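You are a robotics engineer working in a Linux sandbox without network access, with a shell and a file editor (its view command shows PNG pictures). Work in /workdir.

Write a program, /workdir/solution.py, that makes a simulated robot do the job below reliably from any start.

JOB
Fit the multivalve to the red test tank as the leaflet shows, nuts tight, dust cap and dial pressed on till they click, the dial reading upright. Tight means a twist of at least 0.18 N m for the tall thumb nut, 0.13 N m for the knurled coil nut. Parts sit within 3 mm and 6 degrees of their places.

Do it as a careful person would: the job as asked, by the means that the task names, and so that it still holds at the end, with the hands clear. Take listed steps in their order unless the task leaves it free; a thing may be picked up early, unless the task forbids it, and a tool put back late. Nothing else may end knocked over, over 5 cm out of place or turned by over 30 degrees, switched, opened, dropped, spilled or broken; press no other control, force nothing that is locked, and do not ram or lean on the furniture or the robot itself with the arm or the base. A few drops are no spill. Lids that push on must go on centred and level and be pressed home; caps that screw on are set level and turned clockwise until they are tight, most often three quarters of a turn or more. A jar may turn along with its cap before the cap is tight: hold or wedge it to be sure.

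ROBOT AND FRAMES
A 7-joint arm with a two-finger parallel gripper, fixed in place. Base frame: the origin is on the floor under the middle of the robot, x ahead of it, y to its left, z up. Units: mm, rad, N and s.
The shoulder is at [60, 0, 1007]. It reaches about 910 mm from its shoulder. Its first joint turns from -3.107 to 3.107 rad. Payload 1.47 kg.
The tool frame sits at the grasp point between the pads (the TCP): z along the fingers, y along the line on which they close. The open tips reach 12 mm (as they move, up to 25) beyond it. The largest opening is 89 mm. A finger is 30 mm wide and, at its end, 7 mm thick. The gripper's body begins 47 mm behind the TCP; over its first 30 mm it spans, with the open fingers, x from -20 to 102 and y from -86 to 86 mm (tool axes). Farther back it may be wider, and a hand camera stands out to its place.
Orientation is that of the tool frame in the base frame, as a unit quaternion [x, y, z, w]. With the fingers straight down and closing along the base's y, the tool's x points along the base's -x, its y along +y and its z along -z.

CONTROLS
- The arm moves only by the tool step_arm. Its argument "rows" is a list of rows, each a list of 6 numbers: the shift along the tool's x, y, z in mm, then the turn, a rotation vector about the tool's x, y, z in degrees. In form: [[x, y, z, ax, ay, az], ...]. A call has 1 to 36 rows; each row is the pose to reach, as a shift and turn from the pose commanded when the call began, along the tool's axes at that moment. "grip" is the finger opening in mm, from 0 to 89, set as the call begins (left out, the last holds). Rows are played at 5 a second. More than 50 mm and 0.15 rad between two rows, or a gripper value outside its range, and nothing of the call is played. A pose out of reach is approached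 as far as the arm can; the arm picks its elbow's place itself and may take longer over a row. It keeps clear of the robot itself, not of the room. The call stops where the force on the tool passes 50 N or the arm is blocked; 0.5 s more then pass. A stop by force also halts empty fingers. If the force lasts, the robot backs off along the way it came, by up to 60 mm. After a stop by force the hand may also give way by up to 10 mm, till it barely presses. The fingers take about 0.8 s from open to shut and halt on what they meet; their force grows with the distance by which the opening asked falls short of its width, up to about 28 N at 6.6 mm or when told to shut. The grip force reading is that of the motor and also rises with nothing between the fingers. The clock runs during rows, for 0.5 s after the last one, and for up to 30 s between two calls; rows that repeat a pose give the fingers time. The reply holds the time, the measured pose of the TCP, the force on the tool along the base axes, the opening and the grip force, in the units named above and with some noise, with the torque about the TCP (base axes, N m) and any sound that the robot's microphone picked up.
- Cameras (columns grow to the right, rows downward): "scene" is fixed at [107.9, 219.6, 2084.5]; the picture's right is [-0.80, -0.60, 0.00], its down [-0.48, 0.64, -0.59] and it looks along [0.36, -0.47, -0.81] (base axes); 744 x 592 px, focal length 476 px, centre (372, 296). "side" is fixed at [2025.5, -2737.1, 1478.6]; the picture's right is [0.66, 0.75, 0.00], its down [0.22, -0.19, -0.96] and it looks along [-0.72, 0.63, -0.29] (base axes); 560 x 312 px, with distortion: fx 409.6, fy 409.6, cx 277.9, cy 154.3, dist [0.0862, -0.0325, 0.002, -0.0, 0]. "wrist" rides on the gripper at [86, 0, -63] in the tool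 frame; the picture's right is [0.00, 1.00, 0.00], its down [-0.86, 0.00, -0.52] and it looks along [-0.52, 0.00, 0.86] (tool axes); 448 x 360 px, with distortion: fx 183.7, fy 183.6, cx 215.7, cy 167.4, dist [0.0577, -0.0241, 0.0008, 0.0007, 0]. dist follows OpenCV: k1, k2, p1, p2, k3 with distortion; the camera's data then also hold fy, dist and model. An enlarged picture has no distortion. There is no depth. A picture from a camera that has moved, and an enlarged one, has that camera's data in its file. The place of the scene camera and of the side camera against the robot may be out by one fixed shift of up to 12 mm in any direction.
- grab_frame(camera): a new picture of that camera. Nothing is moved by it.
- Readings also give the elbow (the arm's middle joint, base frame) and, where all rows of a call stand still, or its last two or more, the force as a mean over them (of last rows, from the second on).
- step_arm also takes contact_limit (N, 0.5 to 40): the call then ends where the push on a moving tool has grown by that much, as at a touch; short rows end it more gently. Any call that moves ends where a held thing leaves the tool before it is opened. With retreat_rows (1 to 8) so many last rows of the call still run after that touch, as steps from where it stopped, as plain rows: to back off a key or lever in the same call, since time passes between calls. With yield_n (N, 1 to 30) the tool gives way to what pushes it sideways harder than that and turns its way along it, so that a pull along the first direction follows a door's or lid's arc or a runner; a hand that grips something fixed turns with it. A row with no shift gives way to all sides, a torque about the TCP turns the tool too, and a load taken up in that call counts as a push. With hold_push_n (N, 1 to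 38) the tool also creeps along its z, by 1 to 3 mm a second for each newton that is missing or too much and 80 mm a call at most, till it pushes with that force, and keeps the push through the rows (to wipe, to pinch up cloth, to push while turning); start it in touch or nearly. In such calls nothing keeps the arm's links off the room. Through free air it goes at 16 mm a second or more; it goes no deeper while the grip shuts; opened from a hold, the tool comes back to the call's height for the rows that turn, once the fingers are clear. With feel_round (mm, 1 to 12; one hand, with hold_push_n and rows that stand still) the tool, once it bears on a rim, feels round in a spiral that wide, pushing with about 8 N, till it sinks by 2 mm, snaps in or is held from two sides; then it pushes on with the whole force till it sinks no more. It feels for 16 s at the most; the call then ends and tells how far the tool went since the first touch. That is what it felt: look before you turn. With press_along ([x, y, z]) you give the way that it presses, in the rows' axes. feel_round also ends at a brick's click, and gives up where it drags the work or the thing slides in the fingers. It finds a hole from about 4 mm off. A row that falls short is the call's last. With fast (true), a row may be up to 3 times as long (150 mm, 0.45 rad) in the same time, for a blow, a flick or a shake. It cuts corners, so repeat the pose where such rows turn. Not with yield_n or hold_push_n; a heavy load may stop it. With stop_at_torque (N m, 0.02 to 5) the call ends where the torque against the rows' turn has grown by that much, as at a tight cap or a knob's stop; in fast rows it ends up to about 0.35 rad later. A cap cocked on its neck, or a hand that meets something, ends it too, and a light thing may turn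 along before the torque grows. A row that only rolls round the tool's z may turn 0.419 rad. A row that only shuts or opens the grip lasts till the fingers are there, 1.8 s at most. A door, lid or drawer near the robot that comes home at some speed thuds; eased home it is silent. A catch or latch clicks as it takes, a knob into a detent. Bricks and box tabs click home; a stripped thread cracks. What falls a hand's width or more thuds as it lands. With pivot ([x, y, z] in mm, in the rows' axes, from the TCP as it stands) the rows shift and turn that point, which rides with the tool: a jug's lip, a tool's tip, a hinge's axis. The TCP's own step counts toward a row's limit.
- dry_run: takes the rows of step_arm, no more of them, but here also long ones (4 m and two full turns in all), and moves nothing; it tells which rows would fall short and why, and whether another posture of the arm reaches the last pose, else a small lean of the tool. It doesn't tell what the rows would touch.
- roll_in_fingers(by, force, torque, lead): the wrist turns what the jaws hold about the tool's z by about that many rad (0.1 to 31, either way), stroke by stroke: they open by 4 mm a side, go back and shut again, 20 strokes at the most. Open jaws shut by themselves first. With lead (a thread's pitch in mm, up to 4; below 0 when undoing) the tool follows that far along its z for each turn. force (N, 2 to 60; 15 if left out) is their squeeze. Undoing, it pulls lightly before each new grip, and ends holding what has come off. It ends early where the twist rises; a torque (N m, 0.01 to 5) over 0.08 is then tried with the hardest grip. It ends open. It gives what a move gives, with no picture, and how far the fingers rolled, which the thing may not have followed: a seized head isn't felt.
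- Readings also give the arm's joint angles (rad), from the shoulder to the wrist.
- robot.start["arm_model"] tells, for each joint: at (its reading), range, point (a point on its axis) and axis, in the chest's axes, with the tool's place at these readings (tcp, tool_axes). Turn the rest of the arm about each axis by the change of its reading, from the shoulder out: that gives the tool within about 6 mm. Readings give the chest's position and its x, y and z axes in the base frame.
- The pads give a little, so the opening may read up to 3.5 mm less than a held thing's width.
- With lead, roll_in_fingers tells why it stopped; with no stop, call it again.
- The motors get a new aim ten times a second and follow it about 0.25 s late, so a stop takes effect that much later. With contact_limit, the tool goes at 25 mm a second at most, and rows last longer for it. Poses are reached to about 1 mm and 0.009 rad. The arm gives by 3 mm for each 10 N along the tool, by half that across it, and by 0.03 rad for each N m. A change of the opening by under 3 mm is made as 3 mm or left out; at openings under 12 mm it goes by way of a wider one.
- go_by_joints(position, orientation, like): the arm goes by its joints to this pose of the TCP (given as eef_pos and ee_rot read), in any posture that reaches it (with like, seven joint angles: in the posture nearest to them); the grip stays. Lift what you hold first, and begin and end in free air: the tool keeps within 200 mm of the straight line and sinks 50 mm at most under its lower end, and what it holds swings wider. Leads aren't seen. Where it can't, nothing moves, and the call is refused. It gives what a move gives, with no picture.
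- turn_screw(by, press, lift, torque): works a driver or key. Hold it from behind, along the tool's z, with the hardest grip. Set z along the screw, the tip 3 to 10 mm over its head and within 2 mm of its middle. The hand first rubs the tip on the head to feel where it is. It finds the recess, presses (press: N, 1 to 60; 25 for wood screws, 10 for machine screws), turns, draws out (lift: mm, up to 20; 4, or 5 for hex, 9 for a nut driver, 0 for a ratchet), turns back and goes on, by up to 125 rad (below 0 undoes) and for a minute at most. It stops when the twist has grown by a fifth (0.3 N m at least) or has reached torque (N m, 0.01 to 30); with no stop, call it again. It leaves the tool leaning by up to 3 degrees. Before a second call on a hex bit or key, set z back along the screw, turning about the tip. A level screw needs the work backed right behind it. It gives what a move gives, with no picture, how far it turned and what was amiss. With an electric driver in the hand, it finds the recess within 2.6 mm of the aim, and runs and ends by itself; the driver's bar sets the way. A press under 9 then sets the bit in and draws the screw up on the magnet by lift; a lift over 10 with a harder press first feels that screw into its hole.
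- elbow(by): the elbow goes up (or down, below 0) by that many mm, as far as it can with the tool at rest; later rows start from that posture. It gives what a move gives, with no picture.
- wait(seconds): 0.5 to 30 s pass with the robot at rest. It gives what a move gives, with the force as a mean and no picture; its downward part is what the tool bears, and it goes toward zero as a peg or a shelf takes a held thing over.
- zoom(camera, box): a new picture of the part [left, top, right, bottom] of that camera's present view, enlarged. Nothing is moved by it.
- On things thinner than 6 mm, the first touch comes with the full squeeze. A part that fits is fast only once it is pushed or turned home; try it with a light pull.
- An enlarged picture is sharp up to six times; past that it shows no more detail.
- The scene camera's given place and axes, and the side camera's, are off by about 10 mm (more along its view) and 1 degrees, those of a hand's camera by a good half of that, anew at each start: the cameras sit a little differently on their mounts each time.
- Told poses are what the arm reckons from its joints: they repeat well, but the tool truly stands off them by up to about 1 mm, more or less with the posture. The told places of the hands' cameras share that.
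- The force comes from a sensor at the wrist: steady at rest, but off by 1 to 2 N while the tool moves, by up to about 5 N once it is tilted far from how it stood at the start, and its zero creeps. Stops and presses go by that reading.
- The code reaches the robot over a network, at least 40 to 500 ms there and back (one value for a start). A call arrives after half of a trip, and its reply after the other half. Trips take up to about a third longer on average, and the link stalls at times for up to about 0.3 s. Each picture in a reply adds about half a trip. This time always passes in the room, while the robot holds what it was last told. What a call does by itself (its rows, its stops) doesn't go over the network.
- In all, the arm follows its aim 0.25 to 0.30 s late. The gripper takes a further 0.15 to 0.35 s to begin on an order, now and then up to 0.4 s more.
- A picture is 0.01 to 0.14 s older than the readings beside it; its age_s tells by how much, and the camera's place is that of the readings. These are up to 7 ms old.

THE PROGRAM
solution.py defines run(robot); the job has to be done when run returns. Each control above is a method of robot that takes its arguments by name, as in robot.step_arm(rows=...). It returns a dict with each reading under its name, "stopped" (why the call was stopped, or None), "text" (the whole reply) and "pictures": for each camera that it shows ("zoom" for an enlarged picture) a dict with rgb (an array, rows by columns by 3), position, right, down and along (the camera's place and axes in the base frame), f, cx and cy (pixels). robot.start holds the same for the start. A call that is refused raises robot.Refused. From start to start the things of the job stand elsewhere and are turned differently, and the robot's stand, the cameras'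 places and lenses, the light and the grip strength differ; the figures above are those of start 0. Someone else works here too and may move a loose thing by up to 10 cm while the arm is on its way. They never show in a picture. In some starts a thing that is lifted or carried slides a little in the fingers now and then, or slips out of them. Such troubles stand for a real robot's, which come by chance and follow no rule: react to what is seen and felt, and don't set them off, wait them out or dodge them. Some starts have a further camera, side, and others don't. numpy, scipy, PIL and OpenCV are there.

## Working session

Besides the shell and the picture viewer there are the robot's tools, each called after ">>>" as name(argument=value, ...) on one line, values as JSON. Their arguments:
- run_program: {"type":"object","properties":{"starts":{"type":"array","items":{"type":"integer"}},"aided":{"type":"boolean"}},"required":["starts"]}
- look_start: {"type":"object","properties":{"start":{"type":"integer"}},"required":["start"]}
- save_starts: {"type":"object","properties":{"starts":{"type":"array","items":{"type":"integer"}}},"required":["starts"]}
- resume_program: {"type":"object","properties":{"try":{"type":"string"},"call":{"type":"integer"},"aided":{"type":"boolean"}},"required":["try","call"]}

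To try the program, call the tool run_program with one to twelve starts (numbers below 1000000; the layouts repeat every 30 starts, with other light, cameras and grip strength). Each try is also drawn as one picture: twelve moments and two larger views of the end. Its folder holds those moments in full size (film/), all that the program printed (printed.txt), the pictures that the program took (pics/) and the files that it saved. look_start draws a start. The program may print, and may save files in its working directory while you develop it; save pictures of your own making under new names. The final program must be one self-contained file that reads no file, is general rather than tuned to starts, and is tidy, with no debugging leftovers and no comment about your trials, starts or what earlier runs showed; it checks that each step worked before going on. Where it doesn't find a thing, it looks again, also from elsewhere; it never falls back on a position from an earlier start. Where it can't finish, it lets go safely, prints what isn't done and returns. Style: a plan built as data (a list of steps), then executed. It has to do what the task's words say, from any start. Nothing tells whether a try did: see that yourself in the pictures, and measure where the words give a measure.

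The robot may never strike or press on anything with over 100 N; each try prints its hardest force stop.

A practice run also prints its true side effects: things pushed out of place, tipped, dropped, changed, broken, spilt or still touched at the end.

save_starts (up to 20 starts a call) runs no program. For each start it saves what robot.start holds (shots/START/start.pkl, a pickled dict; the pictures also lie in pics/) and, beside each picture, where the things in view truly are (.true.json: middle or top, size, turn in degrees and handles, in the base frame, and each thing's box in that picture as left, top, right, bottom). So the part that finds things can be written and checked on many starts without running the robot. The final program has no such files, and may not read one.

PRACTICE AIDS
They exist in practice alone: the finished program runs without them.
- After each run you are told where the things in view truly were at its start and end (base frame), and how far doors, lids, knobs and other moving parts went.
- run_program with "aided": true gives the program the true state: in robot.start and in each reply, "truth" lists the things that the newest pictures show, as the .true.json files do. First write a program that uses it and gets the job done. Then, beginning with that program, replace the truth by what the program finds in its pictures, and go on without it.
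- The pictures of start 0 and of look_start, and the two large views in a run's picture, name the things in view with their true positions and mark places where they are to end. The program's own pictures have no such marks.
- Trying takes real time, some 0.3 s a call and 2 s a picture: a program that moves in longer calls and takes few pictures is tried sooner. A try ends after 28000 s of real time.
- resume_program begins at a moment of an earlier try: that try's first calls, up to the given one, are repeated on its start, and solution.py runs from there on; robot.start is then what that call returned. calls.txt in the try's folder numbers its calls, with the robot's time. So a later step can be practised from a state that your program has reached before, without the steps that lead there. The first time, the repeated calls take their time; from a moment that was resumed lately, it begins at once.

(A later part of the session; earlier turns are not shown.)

```bash
cd /workdir && cat src/10_geometry* src/20_shapes*
```

```text
"""Fits the multivalve to the red test tank in the order of the leaflet.

The wrist camera is calibrated on the tank, and every part is located by fitting the
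edges of its shape to enlarged pictures. Lengths are in mm, poses are 4 x 4 matrices.
"""
from contextlib import suppress
from dataclasses import dataclass
from functools import lru_cache, reduce
from itertools import islice

import cv2
import numpy as np
from scipy import ndimage
from scipy.spatial.transform import Rotation

X, Y, Z = np.eye(3)
DEG = np.pi / 180


# ---------------------------------------------------------------- poses
# Most of these helpers also take stacks of vectors and poses.

def length(v):
    return np.linalg.norm(v, axis=-1)


def unit(v):
    return v / (length(v)[..., None] + 1e-12)


def dot(a, b):
    return (a * b).sum(-1)


def wrap(angle):
    return (angle + np.pi) % (2 * np.pi) - np.pi


def heading(v):
    return np.arctan2(v[..., 1], v[..., 0])


def between(a, b):
    return np.arccos(np.clip(dot(unit(a), unit(b)), -1, 1))


def circle(count):
    return np.arange(count) * 2 * np.pi / count


def choices(*values):
    """All combinations of the values, as one flat array for each of the lists."""
    return [column.ravel() for column in np.meshgrid(*values, indexing="ij")]


def shift(x, y=None, z=None):
    vector = np.asarray(x, float) if y is None else np.stack(np.broadcast_arrays(x, y, z), -1)
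    pose = np.zeros(vector.shape[:-1] + (4, 4)) + np.eye(4)
    pose[..., :3, 3] = vector
    return pose


def turn(vector, angle=None):
    """A turn by a rotation vector, or about a direction by an angle."""
    vector = np.asarray(vector if angle is None else vector * np.asarray(angle)[..., None], float)
    pose = shift(np.zeros_like(vector))
    pose[..., :3, :3] = Rotation.from_rotvec(vector.reshape(-1, 3)).as_matrix().reshape(vector.shape + (3,))
    return pose


def turn_of(pose):
    return Rotation.from_matrix(pose[..., :3, :3]).as_rotvec()


def turn_between(a, b):
    """The rotation vector of the shortest turn from direction a to direction b."""
    return unit(np.cross(a, b)) * between(a, b)[..., None]


def inverse(pose):
    return np.linalg.inv(pose)


def place(pose):
    return pose[..., :3, 3]


def axis(pose):
    return pose[..., :3, 2]


def yaw_of(pose):
    return heading(pose[..., :3, 0])


def apply(pose, points):
    points = np.asarray(points, float)
    offset = place(pose)[..., None, :] if pose.ndim > 2 and points.ndim > 1 else place(pose)
    return points @ np.swapaxes(pose[..., :3, :3], -1, -2) + offset


def put_at(pose, point):
    return shift(point - place(pose)) @ pose


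def raised(pose, by):
    return shift(0, 0, by) @ pose


def swung(pose, vector, pivot):
    """The pose after a turn about a point, both given in the base frame."""
    return shift(pivot) @ turn(vector) @ shift(-pivot) @ pose


def nudged(pose, change):
    """The pose after a shift and a turn, both given along its own axes."""
    return pose @ put_at(turn(change[3:6]), change[:3])


def gap(start, end):
    """The shift and the turn from one pose to another, along the axes of the first."""
    step = inverse(start) @ end
    return np.concatenate([place(step), turn_of(step)], -1)


def pointing_down(yaw):
    """A tool pose with the fingers straight down and the camera towards yaw."""
    return turn(Z, yaw) @ turn(X, np.pi)


# ---------------------------------------------------------------- solids

@dataclass(frozen=True)
class Tube:
    """An upright cylinder. edges: t top rim, b bottom rim, s sides, T and B the bore's rims."""
    x: float
    y: float
    radius: float
    low: float
    high: float
    bore: float = 0.0
    edges: str = "tsb"

    def distance(self, x, y, z):
        rho = np.sqrt((x - self.x) ** 2 + (y - self.y) ** 2)
        across = np.maximum(rho - self.radius, self.bore - rho) if self.bore else rho - self.radius
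        return beyond(across, np.maximum(self.low - z, z - self.high))

    def blocks(self, eye, rays, grow):
        ox, oy = eye[0] - self.x, eye[1] - self.y
        a = rays[:, 0] ** 2 + rays[:, 1] ** 2 + 1e-9
        middle = -(ox * rays[:, 0] + oy * rays[:, 1]) / a

        def half_chord(radius):
            return np.sqrt(np.maximum(middle ** 2 - (ox * ox + oy * oy - radius ** 2) / a, 0))

        ends = (np.array([[self.low - grow], [self.high + grow]]) - eye[2]) / (rays[:, 2] + 1e-9)
        half = half_chord(self.radius + grow)
        enter = np.maximum(np.maximum(ends.min(0), middle - half), 0)
        leave = np.minimum(np.minimum(ends.max(0), middle + half), 1)
        hit = enter < leave
        if self.bore:
            half = half_chord(self.bore - grow)
            hit &= (enter < middle - half) | (leave > middle + half)
        return hit

    def outline(self, eye, spacing):
        pieces = []
        for code, radius, z in (("t", self.radius, self.high), ("b", self.radius, self.low),
                                ("T", self.bore, self.high), ("B", self.bore, self.low)):
            if code in self.edges:
                count = int(np.clip(2 * np.pi * radius / spacing, 12, 120))
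                angles = circle(count)
                cos, sin = np.cos(angles), np.sin(angles)
                pieces.append(np.c_[self.x + radius * cos, self.y + radius * sin,
                                    np.full(count, z), -sin, cos, np.zeros(count)])
        away = np.hypot(eye[0] - self.x, eye[1] - self.y)
        if "s" in self.edges and away > 1.3 * self.radius:
            for side in (-1, 1):
                angle = np.arctan2(eye[1] - self.y, eye[0] - self.x) + side * np.arccos(self.radius / away)
                x, y = self.x + self.radius * np.cos(angle), self.y + self.radius * np.sin(angle)
                pieces.append(segment((x, y, self.low), (x, y, self.high), spacing))
        return pieces

    def hull(self):
        angles, heights = choices(circle(24), (self.low, self.high))
        return np.c_[self.x + self.radius * np.cos(angles), self.y + self.radius * np.sin(angles), heights]


@dataclass(frozen=True)
class Block:
    """A box between two corners. edges names the axes along which its edges show."""
    low: tuple
    high: tuple
    edges: str = "xyz"

    def distance(self, *coordinates):
        return beyond(*(np.maximum(low - at, at - high) for at, low, high in zip(coordinates, self.low, self.high)))

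    def blocks(self, eye, rays, grow):
        a = (np.array(self.low) - grow - eye) / (rays + 1e-9)
        b = (np.array(self.high) + grow - eye) / (rays + 1e-9)
        return np.maximum(np.minimum(a, b).max(1), 0) < np.minimum(np.maximum(a, b).min(1), 1)

    def outline(self, eye, spacing):
        corners = self.hull()
        return [segment(corners[i], corners[i | bit], spacing)
                for name, bit in zip("xyz", (4, 2, 1)) if name in self.edges
                for i in range(8) if not i & bit]

    def hull(self):
        return np.array(choices(*zip(self.low, self.high)), float).T


def beyond(*gaps):
    """The distance to a solid from the gaps along its axes; it is negative inside."""
    return np.sqrt(sum(np.maximum(gap, 0) ** 2 for gap in gaps)) + np.minimum(reduce(np.maximum, gaps), 0)


def segment(a, b, spacing):
    """Points along a line, each followed by the line's direction."""
    a, b = np.asarray(a, float), np.asarray(b, float)
    count = int(np.clip(length(b - a) / spacing, 1, 60))
    steps = (np.arange(count)[:, None] + 0.5) / count
    return np.c_[a + (b - a) * steps, np.tile(unit(b - a), (count, 1))]


@lru_cache(maxsize=256)
def hull_of(shape):
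    return np.vstack([solid.hull() for solid in shape])


def middle_of(shape, pose):
    hull = hull_of(shape)
    return apply(pose, (hull.min(0) + hull.max(0)) / 2)


def radius_of(shape):
    return length(hull_of(shape) - middle_of(shape, np.eye(4))).max()


def distance_to(shape, pose, points):
    local = np.ascontiguousarray(np.moveaxis(apply(inverse(pose), points), -1, 0), np.float32)
    return reduce(np.minimum, (solid.distance(*local) for solid in shape))


def hidden_by(shape, pose, eye, points, grow):
    """Which points are hidden from the eye by the shape, taken larger by grow."""
    back = inverse(pose)
    eye = apply(back, eye)
    rays = apply(back, points) - eye
    hidden = np.zeros(len(rays), bool)
    for solid in shape:
        hidden |= solid.blocks(eye, rays, grow)
    return hidden


# ---------------------------------------------------------------- the things of the job
# The tank's frame lies on its flange: x along the studs, y away from the label, z up.
# A part's frame lies on its axis at its underside; the valve's lies on top of its flange.

TANK_HEIGHT = 70.0
TANK_RADIUS = 85.0
STUDS = (-62.7, 70.3)
VALVE_SEAT = 11.0
DIAL_BOSS = (-17.5, 0.0)
FILLER = (17.8, -23.2)
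COIL_POST = (20.8, 17.2)

TANK = (Tube(0, 0, 40.1, -8, 0, edges="t"),
        Tube(0, 0, 20.3, 0, 2.5, 17.9, "T"),
        *(Tube(x, 0, 9.9, -18, 4.8, edges="t") for x in STUDS),
        *(Tube(x, 0, 2.6, 5, 18, edges="") for x in STUDS),
        Tube(0, 0, TANK_RADIUS, -66, -17, edges=""),
        Tube(0, 0, 76, -17, -10, edges=""),
        Block((-81, -81, -70), (81, 81, -66), ""),
        *(Tube(x, y, 7.5, -66, -60, edges="") for x in (-71, 71) for y in (-71, 71)))

VALVE = (Tube(0, 0, 39.9, -5.8, 0),
         *(Tube(x, 0, 11.3, -5.8, 0, 3.3, "tsbT") for x in STUDS),
         Block((-55, -9, -5.8), (-39, 9, 0), "x"),
         Block((39, -9, -5.8), (63, 9, 0), "x"),
         Tube(*DIAL_BOSS, 16.1, 0, 14.8, edges="ts"),
         Tube(*DIAL_BOSS, 13.6, 14.8, 20.4, edges="t"),
         Tube(*FILLER, 9.7, 0, 11, edges=""),
         Tube(*FILLER, 7.0, 11, 20.5, 4.0, "sT"),
         Tube(*COIL_POST, 8.7, 0, 6.5, edges=""),
         Tube(*COIL_POST, 6.0, 6.5, 32.8, edges="ts"),
         Tube(*COIL_POST, 2.5, 32.8, 40, edges=""),
         Tube(0, 0, 16, -62, -5.8, edges=""))
VALVE_STAND = (Tube(0, 0, 24.5, 0, 64, edges=""), Block((-41, -33, 0), (41, 33, 9), ""))

RING = (Tube(0, 0, 28, 0.4, 4.6, 21.4, "tsbTB"),)
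RING_STAND = (Block((-33, -7, 4), (33, 7, 11)), Block((-35, -14, 0), (35, 14, 4)))

THUMB_NUT = (Tube(0, 0, 10.9, 0.2, 3.0, 3.2, "tsbB"),
             Tube(0, 0, 7.1, 3.0, 22.2, edges="sb"),
             Tube(0, 0, 12.8, 22.2, 34.8, 3.0, "tsbT"))
DUST_CAP = (Tube(0, 0, 10.9, 0, 10, 8.0, "sbB"), Tube(0, 0, 10.9, 10, 15.8, edges="ts"))
DIAL = (Tube(0, 0, 18.5, 0, 6.5, 14.3, "sbB"), Tube(0, 0, 18.5, 6.5, 15.3, edges="s"),
        Tube(0, 0, 16.8, 15.3, 16.2, edges="t"))
COIL = (Tube(0, 0, 14, 0.2, 26.8, 6.6, "tsbTB"), Block((-6, 12, 13), (6, 18, 25)))
COIL_NUT = (Tube(0, 0, 11.2, 0.2, 14.8, 3.0, "tsbT"),)

# The leaflet's frame lies at the middle of its foot, leaning back with the board.
LEAFLET_LEAN = turn(-X * 33 * DEG)
LEAFLET = (Block((-218, -3, -8), (218, 110, 320)),)


# The work place beyond the white line, in the tank's frame.
NEXT_PLACE = (Block((350, -230, -70), (900, 500, -25), ""), Block((380, 70, -70), (900, 500, 230), ""))


@dataclass(frozen=True, eq=False)
class Kind:
    """A kind of part: band holds the heights between which the fingers take it across its radius."""
    name: str
    shape: tuple
    radius: float
    height: float
    band: tuple
    colour: str
    keyed: bool = False


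SEAL = Kind("seal ring", RING, 28.0, 5.0, (0.0, 5.0), "green")
BODY = Kind("multivalve", VALVE, 39.7, 40.0, (-5.8, 0.0), "yellow", keyed=True)
NUT = Kind("thumb nut", THUMB_NUT, 12.6, 35.0, (22.0, 35.0), "grey")
CAP = Kind("dust cap", DUST_CAP, 10.9, 15.8, (0.0, 15.8), "yellow")
GAUGE = Kind("dial", DIAL, 18.5, 16.2, (0.0, 16.2), "grey", keyed=True)
MAGNET = Kind("coil", COIL, 14.0, 27.0, (13.0, 25.0), "blue", keyed=True)
KNOB = Kind("coil nut", COIL_NUT, 11.3, 15.0, (0.0, 15.0), "grey")
HOLDER = Kind("ring stand", RING_STAND, 38.0, 11.0, (0.0, 0.0), "grey")
SMALL_KINDS = (SEAL, NUT, CAP, GAUGE, MAGNET, KNOB)


def tip_reach(opening):
    """How far the fingertips stand beyond the TCP."""
    return float(np.sqrt(55.0 ** 2 - ((opening - 18) / 2) ** 2) - 30)


@lru_cache(maxsize=64)
def hand_in_view(opening):
    """The fingers and the gripper's body, as far as the wrist camera sees them."""
    tip, half = tip_reach(opening), opening / 2
    solids = [Block((-24, -54, -150), (24, 54, -46))]
    for side in (-1, 1):
        for x, inner, outer, low, high in ((16, 0, 7, tip - 42, tip), (8, 7, 14, tip - 55, tip - 8),
                                           (15, -4, 43, -75, tip - 42)):
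            ys = sorted((side * (half + inner), side * (half + outer)))
            solids.append(Block((-x, ys[0], low), (x, ys[1], high)))
    return tuple(solids)


def skin(low, high, spacing, room=0.0):
    """Points all over a box, each followed by the room that it needs."""
    points = np.array(choices(*[np.linspace(a, b, int(np.ceil((b - a) / spacing)) + 1)
                                for a, b in zip(low, high)])).T
    points = points[((points == low) | (points == high)).any(1)]
    return np.c_[points, np.full(len(points), room)]


@lru_cache(maxsize=64)
def hand_points(opening, width):
    """The hand with its camera in the tool's frame, as points with the room that they need.

    The fingers are taken both at the opening and shut to the width.
    """
    tip, half = tip_reach(opening), opening / 2
    finger = np.vstack([skin((-15, half, tip - 16), (15, half + 7, tip), 4.3),
                        skin((-15, width / 2, tip_reach(width)), (15, width / 2 + 7, tip_reach(width)), 4.3),
                        skin((-15, half + 7, tip - 42), (15, half + 7, tip - 22), 7.5),
                        skin((-8, half + 14, tip - 36), (8, half + 14, tip - 8), 8),
                        *(skin((-15, half + out, tip - back), (15, half + out, tip - back), 10, 1)
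                          for out, back in ((0, 42), (10, 42), (20, 40), (31, 49), (42, 58), (42, 72), (42, 85)))])
    return np.vstack([finger, finger * (1, -1, 1, 1),
                      skin((-20, -50, -75), (20, 50, -49), 13, 3),
                      skin((-33, -48, -145), (33, 48, -80), 22, 7),
                      skin((-53, -28, -113), (-53, 28, -77), 12, 3),
                      skin((34, -22, -83), (100, 22, -49), 12, 3),
                      [(0, 0, z, 48) for z in (-160, -200, -240)]])
```

```bash
cd /workdir && cat src/30_picture* src/40_arm*
```

```text
# ---------------------------------------------------------------- pictures and edge fitting

class Picture:
    """One camera picture. mount is the camera's error of place, shared by all of its pictures."""

    def __init__(self, data, mount=None, tool=None, opening=None):
        self.rgb = np.asarray(data["rgb"])
        self.smooth = cv2.GaussianBlur(self.rgb.astype(np.float32), (0, 0), 0.8)
        self.focal = np.array([data["f"], data.get("fy", data["f"])], float)
        self.centre = np.array([data["cx"], data["cy"]], float)
        self.dist = np.array(data.get("dist", np.zeros(5)), float)
        self.told = shift(data["position"])
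        axes = np.c_[data["right"], data["down"], data["along"]]
        self.told[:3, :3] = Rotation.from_matrix(axes).as_matrix()
        self.mount = np.zeros(6) if mount is None else mount
        self.tool, self.opening = tool, opening
        self.slopes = {}

    @property
    def pose(self):
        return nudged(self.told, self.mount)

    @property
    def eye(self):
        return place(self.pose)

    def project(self, points, pose=None):
        """Pixel places of points; those far outside the view land far outside the picture."""
        local = apply(inverse(self.pose if pose is None else pose), points)
        flat = local[..., :2] / np.maximum(local[..., 2:], 1e-3)
        if self.dist.any():
            k1, k2, p1, p2, _ = self.dist
            x, y = flat[..., 0], flat[..., 1]
            r2 = np.minimum(x * x + y * y, 3.0)
            gain = 1 + k1 * r2 + k2 * r2 * r2
            bent = np.stack([x * gain + 2 * p1 * x * y + p2 * (r2 + 2 * x * x),
                             y * gain + p1 * (r2 + 2 * y * y) + 2 * p2 * x * y], -1)
            flat = np.where(r2[..., None] < 3.0, bent, flat * 10)
        return np.clip(flat * self.focal + self.centre - 0.5, -3e4, 3e4)

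    def rays(self, pixels):
        flat = (np.asarray(pixels, float).reshape(-1, 2) + 0.5 - self.centre) / self.focal
        if self.dist.any():
            flat = cv2.undistortPoints(flat[:, None], np.eye(3), self.dist)[:, 0]
        return unit(np.c_[flat, np.ones(len(flat))] @ self.pose[:3, :3].T)

    def on_level(self, pixels, height):
        rays = self.rays(pixels)
        return self.eye + rays * (height - self.eye[2]) / np.minimum(rays[:, 2:], -1e-3)

    def scale_at(self, point):
        """Pixels for each mm at that point."""
        return self.focal[0] / max((point - self.eye) @ axis(self.pose), 20.0)

    def shows(self, pixels, border=2):
        height, width = self.rgb.shape[:2]
        return ((pixels[..., 0] > border) & (pixels[..., 0] < width - 1 - border)
                & (pixels[..., 1] > border) & (pixels[..., 1] < height - 1 - border))

    def slope_field(self, blur):
        """Products of the colour slopes (uu, uv, vv) after a blur of that many pixels."""
        blur = round(max(blur, 0.7) * 2) / 2
        if blur not in self.slopes:
            image = cv2.GaussianBlur(np.sqrt(self.rgb.astype(np.float32) + 8) * 22, (0, 0), blur)
            du, dv = (cv2.Sobel(image, -1, *order) * (blur / 8) for order in ((1, 0), (0, 1)))
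            self.slopes[blur] = np.dstack([(a * b).mean(2) for a, b in ((du, du), (du, dv), (dv, dv))])
        return self.slopes[blur]

    def hides(self, points, others=(), grow=0.4):
        """Which points lie behind the hand, taken larger by grow, or behind other things."""
        hidden = np.zeros(len(points), bool)
        eye = self.eye
        if self.tool is not None:
            hidden |= hidden_by(hand_in_view(round(self.opening, 1)), self.tool, eye, points, grow)
        for shape, pose in others:
            hidden |= hidden_by(shape, pose, eye, points, -0.3)
        return hidden


def sample(image, pixels):
    """Values of an image at an array of pixel places."""
    flat = pixels.reshape(-1, 2).astype(np.float32)
    padded = np.resize(flat, (-(-len(flat) // 1024), 1024, 2))
    values = cv2.remap(image, padded, None, cv2.INTER_LINEAR, borderMode=cv2.BORDER_REPLICATE)
    return values.reshape(-1, *image.shape[2:])[:len(flat)].reshape(pixels.shape[:-1] + image.shape[2:])


def visible_edges(picture, shape, pose, others, spacing):
    """Edge points of a shape that the picture shows: own places, pixels and pixel normals."""
    eye = apply(inverse(pose), picture.eye)
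    edges = np.vstack([piece for solid in shape for piece in solid.outline(eye, spacing)])
    edges = edges[~hidden_by(shape, np.eye(4), eye, edges[:, :3], -0.05)]
    points = apply(pose, edges[:, :3])
    pixels = picture.project(points)
    keep = picture.shows(pixels) & ~picture.hides(points, others)
    edges, pixels = edges[keep], pixels[keep]
    along = unit(picture.project(apply(pose, edges[:, :3] + 0.05 * edges[:, 3:])) - pixels)
    return edges[:, :3], pixels, along[:, ::-1] * (1, -1)


def nearest_edges(picture, pixels, normals, reach):
    """Offset along each normal to a strong edge within reach pixels, and the edge's strength."""
    span = int(np.ceil(reach)) + 2
    steps = np.arange(-span, span + 1)
    line = pixels[:, None] + normals[:, None] * steps[None, :, None]
    along = (normals[:, ::-1] * (1, -1))[:, None]
    profile = np.mean([sample(picture.smooth, line + along * k) for k in (-3, -1.5, 0, 1.5, 3)], axis=0)
    profile = np.sqrt(profile + 8) * 22
    slope = np.linalg.norm(profile[:, 2:] - profile[:, :-2], axis=2) / 3.5
    middle, before, after = slope[:, 1:-1], slope[:, :-2], slope[:, 2:]
    peak = (middle >= before) & (middle > after)
    worth = peak * middle / (middle + 10) * np.exp(-(steps[2:-2] / (reach + 0.5)) ** 2)
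    index = np.arange(len(pixels)), worth.argmax(1)
    bend = np.minimum(before[index] + after[index] - 2 * middle[index], -1e-6)
    offset = steps[2:-2][index[1]] + np.clip(0.5 * (before[index] - after[index]) / bend, -1, 1)
    return offset, middle[index] * peak[index]


def grid(step, *reaches):
    """Shifts on a regular grid, up to the given reach along each axis."""
    return np.array(choices(*[np.arange(-(reach // step), reach // step + 1) * step for reach in reaches])).T


def edge_scores(pictures, shape, pose, shifts, step, others=()):
    """How well the shape's edges meet those of the pictures, for each shift of the pose."""
    total, count = np.zeros(len(shifts)), 0
    spacing = float(np.clip(np.ptp(hull_of(shape), axis=0).max() / 14, 1.8, 16.0))
    for picture in pictures:
        points, _, normals = visible_edges(picture, shape, pose, others, spacing)
        if len(points):
            pixels = picture.project(apply(pose, points) + shifts[:, None])
            field = sample(picture.slope_field(0.6 * step * picture.scale_at(place(pose))), pixels)
            u, v = normals.T
            across = np.maximum(field[..., 0] * u * u + 2 * field[..., 1] * u * v + field[..., 2] * v * v, 0)
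            along = np.sqrt(np.maximum(field[..., 0] + field[..., 2] - across, 0))
            across = np.sqrt(across)
            total += (np.maximum(across - along, 0) / (across + 5) * picture.shows(pixels)).sum(1)
            count += len(points)
    return total / (count + 10)


def search(pictures, shape, poses, shifts, step, others=(), keep=1):
    """The best of the poses, each at its best shift, as (score, pose) pairs."""
    found = []
    for pose in poses:
        scores = edge_scores(pictures, shape, pose, shifts, step, others)
        found.append((float(scores.max()), shift(shifts[scores.argmax()]) @ pose))
    return sorted(found, key=lambda pair: -pair[0])[:keep]


@dataclass
class Fit:
    """A fitted pose, the mean support of its edges (0 to 1) and the count of edge points in view."""
    pose: np.ndarray
    quality: float
    count: int

    @property
    def evidence(self):
        return (self.quality - 0.27) * self.count


def refine(pictures, shape, prior, slack, others=(), reaches=(3, 2, 1.2, 0.8, 0.6), axes=None):
    """Fits a shape's edges to pictures.

    slack holds the expected error of the prior pose along and about its own axes, or along and
    about those of the frame given as axes; a zero keeps that value fixed.
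    """
    slack = np.asarray(slack, float)
    frame = prior if axes is None else axes
    inside = inverse(frame) @ prior
    change = np.zeros(6)
    spacing = float(np.clip(np.ptp(hull_of(shape), axis=0).max() / 40, 1.0, 2.0))

    def moved(values):
        return nudged(frame, values) @ inside

    def errors(values):
        return np.concatenate([match.errors(moved(values)) for match in matches])

    for reach in reaches:
        matches = [match_edges(picture, shape, moved(change), others, spacing, reach) for picture in pictures]
        weights = np.concatenate([match.weights for match in matches])
        if len(weights) < 12:
            return Fit(moved(change), 0.0, len(weights))
        change = robust_step(errors, change, np.flatnonzero(slack), slack, weights, reach)
    matches = [match_edges(picture, shape, moved(change), others, spacing, 0.6) for picture in pictures]
    support = np.concatenate([match.support for match in matches])
    return Fit(moved(change), float(support.mean()) if len(support) else 0.0, len(support))


def locate(picture, shape, pose, shifts, slack, others=(), starts=5, axes=None):
    """Fits a shape near a pose, starting anew from each of the most promising shifts."""
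    scores = edge_scores([picture], shape, pose, shifts, 0.75, others)
    fits = []
    while len(fits) < starts and scores.max() > 0:
        best = shift(shifts[scores.argmax()])
        scores[length(shifts - place(best)) < 1.4] = 0
        fits.append(refine([picture], shape, best @ pose, slack, others, (1.0, 0.7, 0.6),
                           None if axes is None else best @ axes))
    return max(fits, key=lambda fit: fit.evidence, default=Fit(pose, 0.0, 0))


@dataclass
class Match:
    """Edge points of a shape, paired with the edges found beside them in a picture."""
    picture: Picture
    points: np.ndarray
    found: np.ndarray
    normals: np.ndarray
    weights: np.ndarray
    support: np.ndarray
    scale: float

    def errors(self, pose, camera=None):
        pixels = self.picture.project(apply(pose, self.points), camera)
        return ((pixels - self.found) * self.normals).sum(1) / self.scale


def match_edges(picture, shape, pose, others, spacing, reach):
    points, pixels, normals = visible_edges(picture, shape, pose, others, spacing)
    if not len(points):
        return Match(picture, points, pixels, normals, np.zeros(0), np.zeros(0), 1.0)
    scale = picture.scale_at(apply(pose, points.mean(0)))
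    offset, strength = nearest_edges(picture, pixels, normals, max(reach * scale, 1.5))
    weights = strength ** 2 / (strength ** 2 + 2.3 ** 2)
    support = weights * np.exp(-0.5 * (offset / max(0.4 * scale, 0.8)) ** 2)
    return Match(picture, points, pixels + normals * offset[:, None], normals, weights, support, scale)


def robust_step(errors, values, free, slack, weights, reach):
    """Reweighted least squares on errors (mm), with a pull of each value towards zero."""
    residual = errors(values)
    nudges = np.minimum(slack[free], 1.0) * 1e-3
    slopes = np.array([(errors(values + np.eye(len(values))[i] * step) - residual) / step
                       for i, step in zip(free, nudges)]).T
    step = np.zeros(len(free))
    for width in reach * np.array([1.0, 0.6, 0.4, 0.3, 0.3]):
        left = residual + slopes @ step
        trust = weights / (1 + (left / width) ** 2) ** 2 / max(0.8, reach) ** 2
        normal = slopes.T @ (slopes * trust[:, None]) + np.diag(slack[free] ** -2.0)
        step = -np.linalg.solve(normal, slopes.T @ (trust * residual) + values[free] / slack[free] ** 2)
    values = values.copy()
    values[free] += step
    return values


# ---------------------------------------------------------------- the arm

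EASY_STRETCH = 628.0
FULL_STRETCH = 641.0


class Setback(Exception):
    """A step did not go as planned and has to be tried anew."""


class Dropped(Setback):
    """The held part has left the fingers."""


class Missing(Setback):
    """A part is nowhere to be seen."""


@dataclass
class Posture:
    """How the arm stands, elbow up, for a tool pose or a stack of them (approximate)."""
    wrist: np.ndarray
    forearm: np.ndarray
    stretch: np.ndarray
    twist: np.ndarray
    bend: np.ndarray
    roll: np.ndarray

    @property
    def crook(self):
        """The wrist's bend in the arm's own plane; near zero the wrist would flip over."""
        return np.minimum(self.bend, self.bend * np.cos(self.twist))

    @property
    def strain(self):
        """A cost that grows towards the joints' limits and is infinite beyond them."""
        twist = self.twist * np.minimum(np.abs(self.bend) / 0.5, 1)
        possible = ((self.stretch < FULL_STRETCH) & (self.stretch > 190) & (self.roll < 2.75)
                    & (self.crook > -0.25) & (self.bend < 2.3) & (twist < 1.35))
        cost = ((np.maximum(self.stretch - 620, 0) / 14) ** 2 + (np.maximum(260 - self.stretch, 0) / 50) ** 2
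                + (self.roll / 2.3) ** 4 + twist ** 2 + (np.maximum(0.5 - self.crook, 0) / 0.2) ** 2)
        return np.where(possible, cost, np.inf)


class Arm:
    """Moves the tool to poses in the base frame and keeps the latest readings."""

    def __init__(self, robot):
        self.robot = robot
        self.sounds = []
        self.aim_known = True
        self._take(robot.start)
        self.aim = self.pose
        model = robot.start["arm_model"]
        joints = np.array(model["point"])
        self.shoulder = np.array(robot.start["chest position"]) + joints[0]
        self.upper_arm = length(joints[3] - joints[1])
        self.forearm = length(joints[5] - joints[3])
        hand_axis = np.array(model["axis"][6])
        hand = np.array(model["tcp"]) - joints[5]
        self.hand_length = hand @ hand_axis
        self.hand_offset = length(hand - hand_axis * self.hand_length)

    def _take(self, reply):
        self.reply = reply
        self.pose = shift(reply["eef_pos"])
        self.pose[:3, :3] = Rotation.from_quat(reply["ee_rot"]).as_matrix()
        self.opening = reply["opening"]
        self.force = np.array(reply.get("mean force", reply["contact_force"]), float)
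        self.torque = np.array(reply["ft_torque"], float)
        self.sounds += [line for line in reply["text"].splitlines() if line.startswith("heard")]

    def heard(self, *sounds):
        return any(sound in line for line in self.sounds for sound in sounds)

    def call(self, control, **arguments):
        """Runs a control that steers by itself; the aim is then where the tool stands."""
        self._take(getattr(self.robot, control)(**arguments))
        self.aim, self.aim_known = self.pose, False
        return self.reply["stopped"] or ""

    def rows(self, poses):
        steps = gap(self.aim, np.array(poses))
        return np.round(np.c_[steps[:, :3], steps[:, 3:] / DEG], 3).tolist()

    def step(self, poses, loaded=False, **options):
        """One step_arm call through the poses; returns why it stopped, if it did."""
        self._take(self.robot.step_arm(rows=self.rows(poses), **options))
        stop, miss = self.reply["stopped"] or "", gap(poses[-1], self.pose)
        if stop or "measured one" in self.reply["text"] or (length(miss[:3]) > 8 and not loaded):
            self.aim = self.pose
        elif loaded:
            self.aim = poses[-1]
        else:
            free = length(gap(self.aim, poses[-1])[:3]) > 8
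            self.aim = nudged(poses[-1], miss if free and not self.aim_known else 0.2 * miss)
            self.aim_known |= free
        if "left the tool" in stop:
            raise Dropped("the part slipped out of the fingers")
        return stop

    def grip(self, opening):
        self.step([self.aim] * 2, grip=float(np.clip(opening, 0, 89)))

    def follow(self, poses, stride=45.0, **options):
        """Plays poses in as many rows and calls as they need; returns why it stopped, if it did."""
        rows, last = [], self.aim
        for pose in poses:
            step = gap(last, pose)
            count = int(max(length(step[:3]) / stride, length(step[3:]) / 0.14)) + 1
            rows += [nudged(last, step * (k + 1) / count) for k in range(count)]
            last = pose
        while rows:
            too_far = length(gap(self.aim, np.array(rows[:35]))[:, 3:]) > 2.8
            count = too_far.argmax() + 1 if too_far.any() else len(too_far)
            part, rows = rows[:count], rows[count:]
            stop = self.step(part if rows else part + part[-1:], **options)
            if stop or length(place(self.pose) - place(part[-1])) > 8:
                return stop or "it fell short"
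        return ""

    def go(self, poses, **options):
        stop = self.follow(poses, **options)
        if stop:
            raise Setback(f"the arm did not get through: {stop}")

    def trim(self, pose):
        """Takes up what the tool falls short of a pose."""
        for _ in range(3):
            miss = gap(self.pose, pose)
            if length(miss[:3]) < 0.4 and length(miss[3:]) < 0.4 * DEG:
                return
            self.step([nudged(self.aim, miss)] * 2)

    def lower(self, end, limit, slow=6.0):
        """Moves straight to a pose, gently over the last mm; tells whether a touch ended it."""
        way = place(self.aim) - place(end)
        backs = np.linspace(min(slow, length(way)), 0, int(slow / 1.5) + 1)
        return bool(self.follow(shift(np.outer(backs, unit(way))) @ end, 5.0, contact_limit=limit))

    def push(self, force, zero):
        """Bears straight down with a force, and gives way to what pushes the tool aside."""
        load = self.force - zero
        outward = unit((place(self.pose) - self.shoulder) * (1, 1, 0))
        step = (load - force * Z) * (0.15, 0.15, 0.33) - 0.1 * (force - load[2]) * outward
        self.step([shift(step) @ self.aim] * 3, loaded=True)

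    def reaches(self, poses):
        """Asks the robot whether it could go through the poses from where it stands."""
        picks = np.unique(np.linspace(0, len(poses) - 1, 30).round().astype(int))
        try:
            return "every row is in reach" in self.robot.dry_run(rows=self.rows([poses[k] for k in picks]))["text"]
        except self.robot.Refused:
            return True

    def bearing(self, point):
        return heading(point - self.shoulder)

    def polar(self, pose):
        """A pose as bearing, radius and height from the shoulder, then the tool's lean (2) and yaw."""
        bearing = self.bearing(place(pose))
        local = turn(Z, -bearing) @ shift(-self.shoulder) @ pose
        lean = turn_between(-Z, axis(local))
        return np.r_[bearing, local[0, 3], local[2, 3], lean[:2], yaw_of(turn(-lean) @ local)]

    def from_polar(self, values):
        bearing, radius, height, lean_x, lean_y, yaw = np.transpose(values)
        return (shift(self.shoulder) @ turn(Z, bearing) @ shift(radius, 0, height)
                @ turn(np.stack([lean_x, lean_y, 0 * yaw], -1)) @ pointing_down(yaw))

    def line(self, start, end, stride=45.0):
        """Poses from start to end that swing round the shoulder and keep the wrist off its stop."""
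        first, last, step = self.polar(start), self.polar(end), gap(start, end)
        if start is self.aim:
            first[5] += 2 * np.pi * np.round((-self.reply["joint angles"][6] - first[5]) / (2 * np.pi))
        if length(step[3:]) < 0.1:
            last[5] = first[5] + wrap(last[5] - first[5])
        change = last - first
        count = int(max(1.1 * length(step[:3]) / stride, (length(change[3:5]) + abs(change[5] + change[0])) / 0.13)) + 1
        return self.from_polar(first + np.outer(np.arange(1, count + 1) / count, change))

    @property
    def awry(self):
        """Whether the elbow has wandered aside or the wrist has flipped over."""
        joints = self.reply["joint angles"]
        return abs(joints[2]) > 0.75 or joints[5] < 0 or abs(joints[6]) > 2.9

    def home(self):
        """A pose high over the bench, on the arm's present bearing."""
        return self.from_polar((self.bearing(place(self.pose)), 480.0, 100.0, 0.0, -20 * DEG, 0.0))

    def straighten(self):
        """Goes home by the joints into the plain posture, elbow up. The hand has to be high already."""
        home = self.home()
        self.call("go_by_joints", position=place(home).tolist(),
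                  orientation=Rotation.from_matrix(home[:3, :3]).as_quat().tolist(),
                  like=[float(self.bearing(place(home))), -0.25, 0.0, 2.0, 0.0, 1.0, 0.0])

    def leaning(self, poses, pivot, limit=EASY_STRETCH):
        """The poses, each leant outwards about a point of the tool as far as the reach needs."""
        pivots = (place(poses) + dot(poses[:, :3, :3], np.asarray(pivot)[..., None, :]))[:, None]
        sideways = unit(np.cross(pivots - self.shoulder, Z))
        options = swung(poses[:, None], sideways * np.arange(0, 50, 0.5)[:, None] * DEG, pivots)
        fits = self.posture(options).stretch <= np.reshape(limit, (-1, 1)) + 0.01
        return options[np.arange(len(poses)), fits.argmax(1)]

    def posture(self, pose):
        z = axis(pose)
        level = unit((place(pose) - self.shoulder) * (1, 1, 0))
        outward = dot(turn(turn_between(-Z, z))[..., :3, :3], level[..., None, :])
        for _ in range(5):
            wrist = place(pose) - z * self.hand_length - outward * self.hand_offset
            stretch = length(wrist - self.shoulder)
            line = unit(wrist - self.shoulder)
            side = unit(np.cross(Z, line))
            cosine = (stretch ** 2 + self.forearm ** 2 - self.upper_arm ** 2) / (2 * stretch * self.forearm)
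            droop = np.arccos(np.clip(cosine, -1, 1))[..., None] + 0.22
            forearm = line * np.cos(droop) + np.cross(side, line) * np.sin(droop)
            across = unit(forearm - z * dot(forearm, z)[..., None])
            outward = unit(outward + across * np.sign(dot(across, outward) + 1e-9)[..., None])
        return Posture(wrist, forearm, stretch, twist=between(np.cross(outward, z), side),
                       bend=np.arctan2(dot(forearm, outward), dot(forearm, z)),
                       roll=between(outward, pose[..., :3, 0]))
```

```bash
cd /workdir && cat src/50_eye* src/60_bench*
```

```text
# ---------------------------------------------------------------- the wrist camera

class Eye:
    """Takes wrist pictures and knows where the camera truly sits on the hand."""

    def __init__(self, robot, arm):
        self.robot, self.arm = robot, arm
        self.mount = np.zeros(6)
        self.first = Picture(robot.start["pictures"]["wrist"], self.mount, arm.pose, arm.opening)
        self.on_hand = inverse(arm.pose) @ self.first.told

    def camera(self, tool):
        return nudged(tool @ self.on_hand, self.mount)

    def wide(self):
        data = self.robot.grab_frame(camera="wrist")["pictures"]["wrist"]
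        return Picture(data, self.mount, self.arm.pose, self.arm.opening)

    def close(self, point, radius):
        """An enlarged picture of a ball round the point."""
        camera = self.camera(self.arm.pose)
        size = np.array(self.first.rgb.shape[1::-1], float)
        middle = self.first.project(point, camera)
        ball = self.first.project(point + radius * np.vstack([camera[:3, :2].T, -camera[:3, :2].T]), camera)
        half = size * min((np.abs(ball - middle).max(0) / size).max(), 0.5)
        half = np.maximum(half, size / 12)
        middle = np.clip(middle, half, size - half)
        box = [int(round(value)) for value in (*(middle - half), *(middle + half))]
        data = self.robot.zoom(camera="wrist", box=box)["pictures"]["zoom"]
        return Picture(data, self.mount, self.arm.pose, self.arm.opening)

    def viewpoint(self, point, yaw, pitch, distance):
        """The tool pose that has the point in mid-picture, leaning as far as the reach needs.

        yaw counts from the arm's bearing; pitch turns the view towards straight down.
        """
        leans = np.arange(-45, 60, 3) * DEG
        tools = turn(Z, self.arm.bearing(point)) @ turn(Y, -leans) @ pointing_down(yaw) @ turn(Y, pitch)
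        cameras = tools @ self.on_hand
        tools = put_at(tools, point - axis(cameras) * distance - place(cameras))
        posture = self.arm.posture(tools)
        cost = np.abs(leans) + 0.05 * np.minimum(posture.strain, 100) + 2 * (posture.stretch > EASY_STRETCH)
        return tools[cost.argmin()]

    def calibrate(self, views, shape, pose):
        """Solves for the camera's mount and the pose of a shape.

        A view holds a picture, the shape's pose fitted to that alone, and the arm's error of place there.
        """
        slack = np.r_[6, 6, 6, 0.015, 0.015, 0.015, 20, 20, 20, 0, 0, 0.1, np.repeat([view[2] for view in views], 3)]
        values = np.r_[self.mount, np.zeros(len(slack) - 6)]
        matches = [match_edges(picture, shape, fit, (), 2.0, 0.8) for picture, fit, _ in views]

        def poses(trial):
            return shift(trial[12:].reshape(-1, 3)) @ nudged(pose, trial[6:12])

        def errors(trial):
            return np.concatenate([match.errors(seen, nudged(match.picture.told, trial[:6]))
                                   for match, seen in zip(matches, poses(trial))])

        for reach in (12, 6, 3, 1.5, 1.0, 0.8):
            if reach < 2:
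                matches = [match_edges(view[0], shape, seen, (), 2.0, reach) for view, seen in zip(views, poses(values))]
            weights = np.concatenate([match.weights for match in matches]) * max(reach, 0.8) ** 2
            values = robust_step(errors, values, np.flatnonzero(slack), slack, weights, reach)
            self.mount[:] = values[:6]
        support = np.concatenate([match.support for match in matches])
        return Fit(nudged(pose, values[6:12]), float(support.mean()), len(support))


def red_discs(picture):
    """Places of red discs that would be as wide as the tank, the largest in the picture first."""
    red, green, blue = picture.smooth.transpose(2, 0, 1)
    mask = ((red > 1.35 * green + 6) & (red > 1.35 * blue + 6) & (green < 1.35 * blue + 10)).astype(np.uint8)
    mask = cv2.morphologyEx(mask, cv2.MORPH_OPEN, np.ones((3, 3), np.uint8))
    places = []
    for contour in sorted(cv2.findContours(mask, cv2.RETR_EXTERNAL, cv2.CHAIN_APPROX_NONE)[0],
                          key=cv2.contourArea, reverse=True)[:5]:
        if cv2.contourArea(contour) < 400:
            break
        hull = cv2.convexHull(contour)[:, 0]
        if picture.rays(hull)[:, 2].max() > -0.25:
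            continue
        flat = (picture.on_level(hull, picture.eye[2] - 100) - picture.eye)[:, :2]
        middle, sides, _ = cv2.minAreaRect(flat.astype(np.float32))
        if min(sides) > 0.6 * max(sides):
            scale = 2 * TANK_RADIUS / np.sqrt(sides[0] * sides[1])
            places.append(picture.eye + np.r_[middle, -100] * scale + Z * 22)
    return places


def fit_tank(picture, guess, yaws, reach):
    """The tank's pose in one picture, searched for near a guess."""
    ray = unit(guess - picture.eye)
    steps = grid(2.5, reach, reach, 2.5 * (reach // 4))
    shifts = steps * (1, 1, 0) + steps[:, 2:] * 2.5 * ray
    [(_, pose)] = search([picture], TANK[:2] + TANK[6:], [shift(guess)], shifts, 2.5)
    pose = refine([picture], TANK[:2] + TANK[6:], pose, (8, 8, 12, 0, 0, 0), reaches=(3, 2, 1)).pose
    tries = search([picture], TANK, [pose @ turn(Z * yaw) for yaw in yaws], grid(1.5, 1.5, 1.5, 0), 1.5, keep=3)
    fits = [refine([picture], TANK, pose, (5, 5, 8, 0.02, 0.02, 0.05)) for _, pose in tries]
    return max(fits, key=lambda fit: fit.quality)


def tank_guesses(arm, eye):
    """Places where the tank may stand, from the first picture and then from a sweep."""
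    yield from red_discs(eye.first)
    for bearing in (25, 65, -15, 105, -55, -95):
        arm.go(arm.line(arm.aim, arm.from_polar((bearing * DEG, 490.0, 100.0, 0.0, -40 * DEG, 0.0))))
        yield from red_discs(eye.wide())


def find_tank(arm, eye):
    """Finds the tank from above, then calibrates the camera on it; returns the tank's pose."""
    arm.straighten()
    safe = place(arm.pose)[2]
    for guess in tank_guesses(arm, eye):
        if not 250 < length(guess - arm.shoulder) < 900:
            continue
        view = eye.viewpoint(guess, 0, 31 * DEG, max(safe - guess[2] + 98, 300))
        arm.go(arm.line(arm.aim, view))
        discs = [disc for disc in red_discs(eye.wide()) if length(disc - guess) < 200]
        if not discs:
            continue
        fit = fit_tank(eye.close(discs[0], 125), discs[0], np.arange(0, 360, 4) * DEG, 15)
        if fit.quality < 0.4:
            continue
        pose, views = shift(place(fit.pose)) @ turn(Z * yaw_of(fit.pose)), []
        tools = [eye.viewpoint(place(pose), 0, pitch * DEG, 230) for pitch in (28, -15)]
        tools += list(shift(place(pose) + 70 * Z) @ pointing_down(arm.bearing(place(pose)) + np.array([-2.1, 0, 2.1])))
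        for tool, error in zip(tools, (0.3, 0.3, 0, 0, 0)):
            arm.go(arm.line(arm.aim, tool))
            picture = eye.close(place(pose), 85)
            yaws = [yaw_of(pose) + offset * DEG for offset in (-3, 0, 3, 177, 180, 183)]
            fit = fit_tank(picture, place(pose), yaws, 10)
            pose = shift(place(fit.pose)) @ turn(Z * yaw_of(fit.pose))
            views.append((picture, fit.pose, error))
        fit = eye.calibrate(views, TANK, pose)
        if fit.quality > 0.4:
            return fit.pose
    raise Setback("the tank was not found")


# ---------------------------------------------------------------- the bench and the ways over it

WORK_AREA = ((-274, -224), (326, 330))


@dataclass(eq=False)
class Thing:
    """Something that the hand has to keep clear of. Loose parts also have a kind."""
    shape: tuple
    pose: np.ndarray
    kind: object = None

    @property
    def middle(self):
        return middle_of(self.shape, self.pose)


class Bench:
    """What is known to stand on the bench."""

    def __init__(self, arm, tank):
        self.arm, self.tank = arm, tank
        self.level = place(tank)[2] - TANK_HEIGHT
        self.things = [Thing(TANK, tank), Thing(NEXT_PLACE, tank)]

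    def add(self, shape, pose, kind=None):
        self.things.append(Thing(shape, pose, kind))
        return self.things[-1]

    def parts(self, kinds=SMALL_KINDS):
        return [thing for thing in self.things if thing.kind in kinds]

    def solids(self, *without):
        return [(thing.shape, thing.pose) for thing in self.things if thing not in without]

    def covers(self, points, border=0.0):
        flat = apply(inverse(self.tank), points)[..., :2]
        low, high = np.array(WORK_AREA)
        return ((flat > low + border) & (flat < high - border)).all(-1)

    def distance(self, points, solids, cap):
        """How far each point is from the solids; distances beyond the cap are not worked out."""
        result = np.full(len(points), float(cap))
        columns = np.ascontiguousarray(points.T, np.float32)
        least, most = columns.min(1), columns.max(1)
        for shape, pose in solids:
            hull = apply(pose, hull_of(shape))
            low, high = hull.min(0) - cap, hull.max(0) + cap
            if (most > low).all() and (least < high).all():
                near = np.flatnonzero(((columns > low[:, None]) & (columns < high[:, None])).all(0))
                result[near] = np.minimum(result[near], distance_to(shape, pose, points[near]))
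        return result

    def clearance(self, tools, opening, solids, load=None, width=None):
        """For each tool pose, the least room between the solids and the hand with its load.

        The bench's top counts apart, as the second value: fingertips may come close to it.
        """
        body = hand_points(round(opening), round(width or opening))
        if load is not None:
            body = np.vstack([body, np.c_[load, np.zeros(len(load))]])
        small, large = body[body[:, 3] < 20], body[body[:, 3] >= 20]
        posture = self.arm.posture(tools)
        limb = posture.wrist[:, None] - posture.forearm[:, None] * np.array([[0.0], [70.0], [140.0]])
        groups = ((apply(tools, small[:, :3]), small[:, 3], 20),
                  (np.concatenate([apply(tools, large[:, :3]), limb], 1), np.r_[large[:, 3], 55, 55, 55], 75))
        room, height = [], []
        for points, needs, cap in groups:
            distances = self.distance(points.reshape(-1, 3), solids, cap).reshape(points.shape[:2])
            room.append((distances - needs).min(1))
            height.append((points[..., 2] - needs).min(1) - self.level)
        return np.min(room, 0), np.min(height, 0)

    def route(self, start, end, opening, solids, load=None):
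        """Poses from start to end (up, across, down) that stay as low as they can, or None."""
        arm = self.arm
        pivot = np.array([0, 0, tip_reach(opening)]) if load is None else load.mean(0)
        ends = np.array([start, end])
        room, height = self.clearance(ends, opening, solids, load)
        posture = arm.posture(ends)
        stretch = np.clip(posture.stretch, EASY_STRETCH, FULL_STRETCH)
        crook = 0.1 if posture.crook.min() > 0.2 else -1.0

        def leg(a, b, side=None):
            poses = arm.line(a, b, 12.0 if side is not None else 20.0)
            poses = arm.leaning(poses, pivot, stretch.max() if side is None else stretch[side])
            near, low = self.clearance(poses, opening, solids, load)
            if side is None:
                free = near.min() > 11 and low.min() > 14
            else:
                free = near.min() > min(room[side] - 1, 5) and low.min() > min(height[side] - 1, 5)
            return list(poses) if free and arm.posture(poses).crook.min() > crook else None

        def at(pose, level, point=None):
            point = place(pose) if point is None else point
            return put_at(pose, np.r_[point[:2], level])

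        first, last = place(start), place(end)
        lifts = (0, 18, 32, 50, 70, 95, 120, 150, 190, 240)
        options = [(max(up + first[2], last[2] + down), up + first[2], share)
                   for up in lifts for down in lifts for share in (0, 0.35, 0.55, 0.75)
                   if (share == 0 and (up == 0 or down == 0)) or (load is not None and up + first[2] < last[2] + down)]
        options = {(top, top if share == 0 else low, share) for top, low, share in options}
        legs = {}
        for top, low, share in sorted(options, key=lambda o: o[0] - 0.8 * o[2] * (o[0] - o[1])):
            via = first + (last - first) * share
            steps = [(("up", low), start, at(start, low), 0), (("down", top), at(end, top), end, 1)]
            if share:
                steps[1:1] = [(("low", low, share), at(start, low), at(end, low, via), None),
                              (("rise", low, top, share), at(end, low, via), at(end, top, via), None),
                              (("high", top, share), at(end, top, via), at(end, top), None)]
            else:
                steps[1:1] = [(("over", top), at(start, top), at(end, top), None)]
            for key, *arguments in steps:
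                if key not in legs:
                    legs[key] = leg(*arguments)
                if legs[key] is None:
                    break
            else:
                return [pose for key, *_ in steps for pose in legs[key]][:-1] + [end]
        return None

    def travel(self, end, load=None):
        """Takes the hand to a pose; tells whether there was a way."""
        arm = self.arm
        if load is None and arm.awry and (way := self.route(arm.aim, arm.home(), arm.opening, self.solids())):
            arm.follow(way)
            if place(arm.pose)[2] > place(way[-1])[2] - 60:
                arm.straighten()
        way = self.route(arm.aim, end, arm.opening, self.solids(), load)
        if not way or not arm.reaches(way):
            return False
        arm.go(way)
        return True
```

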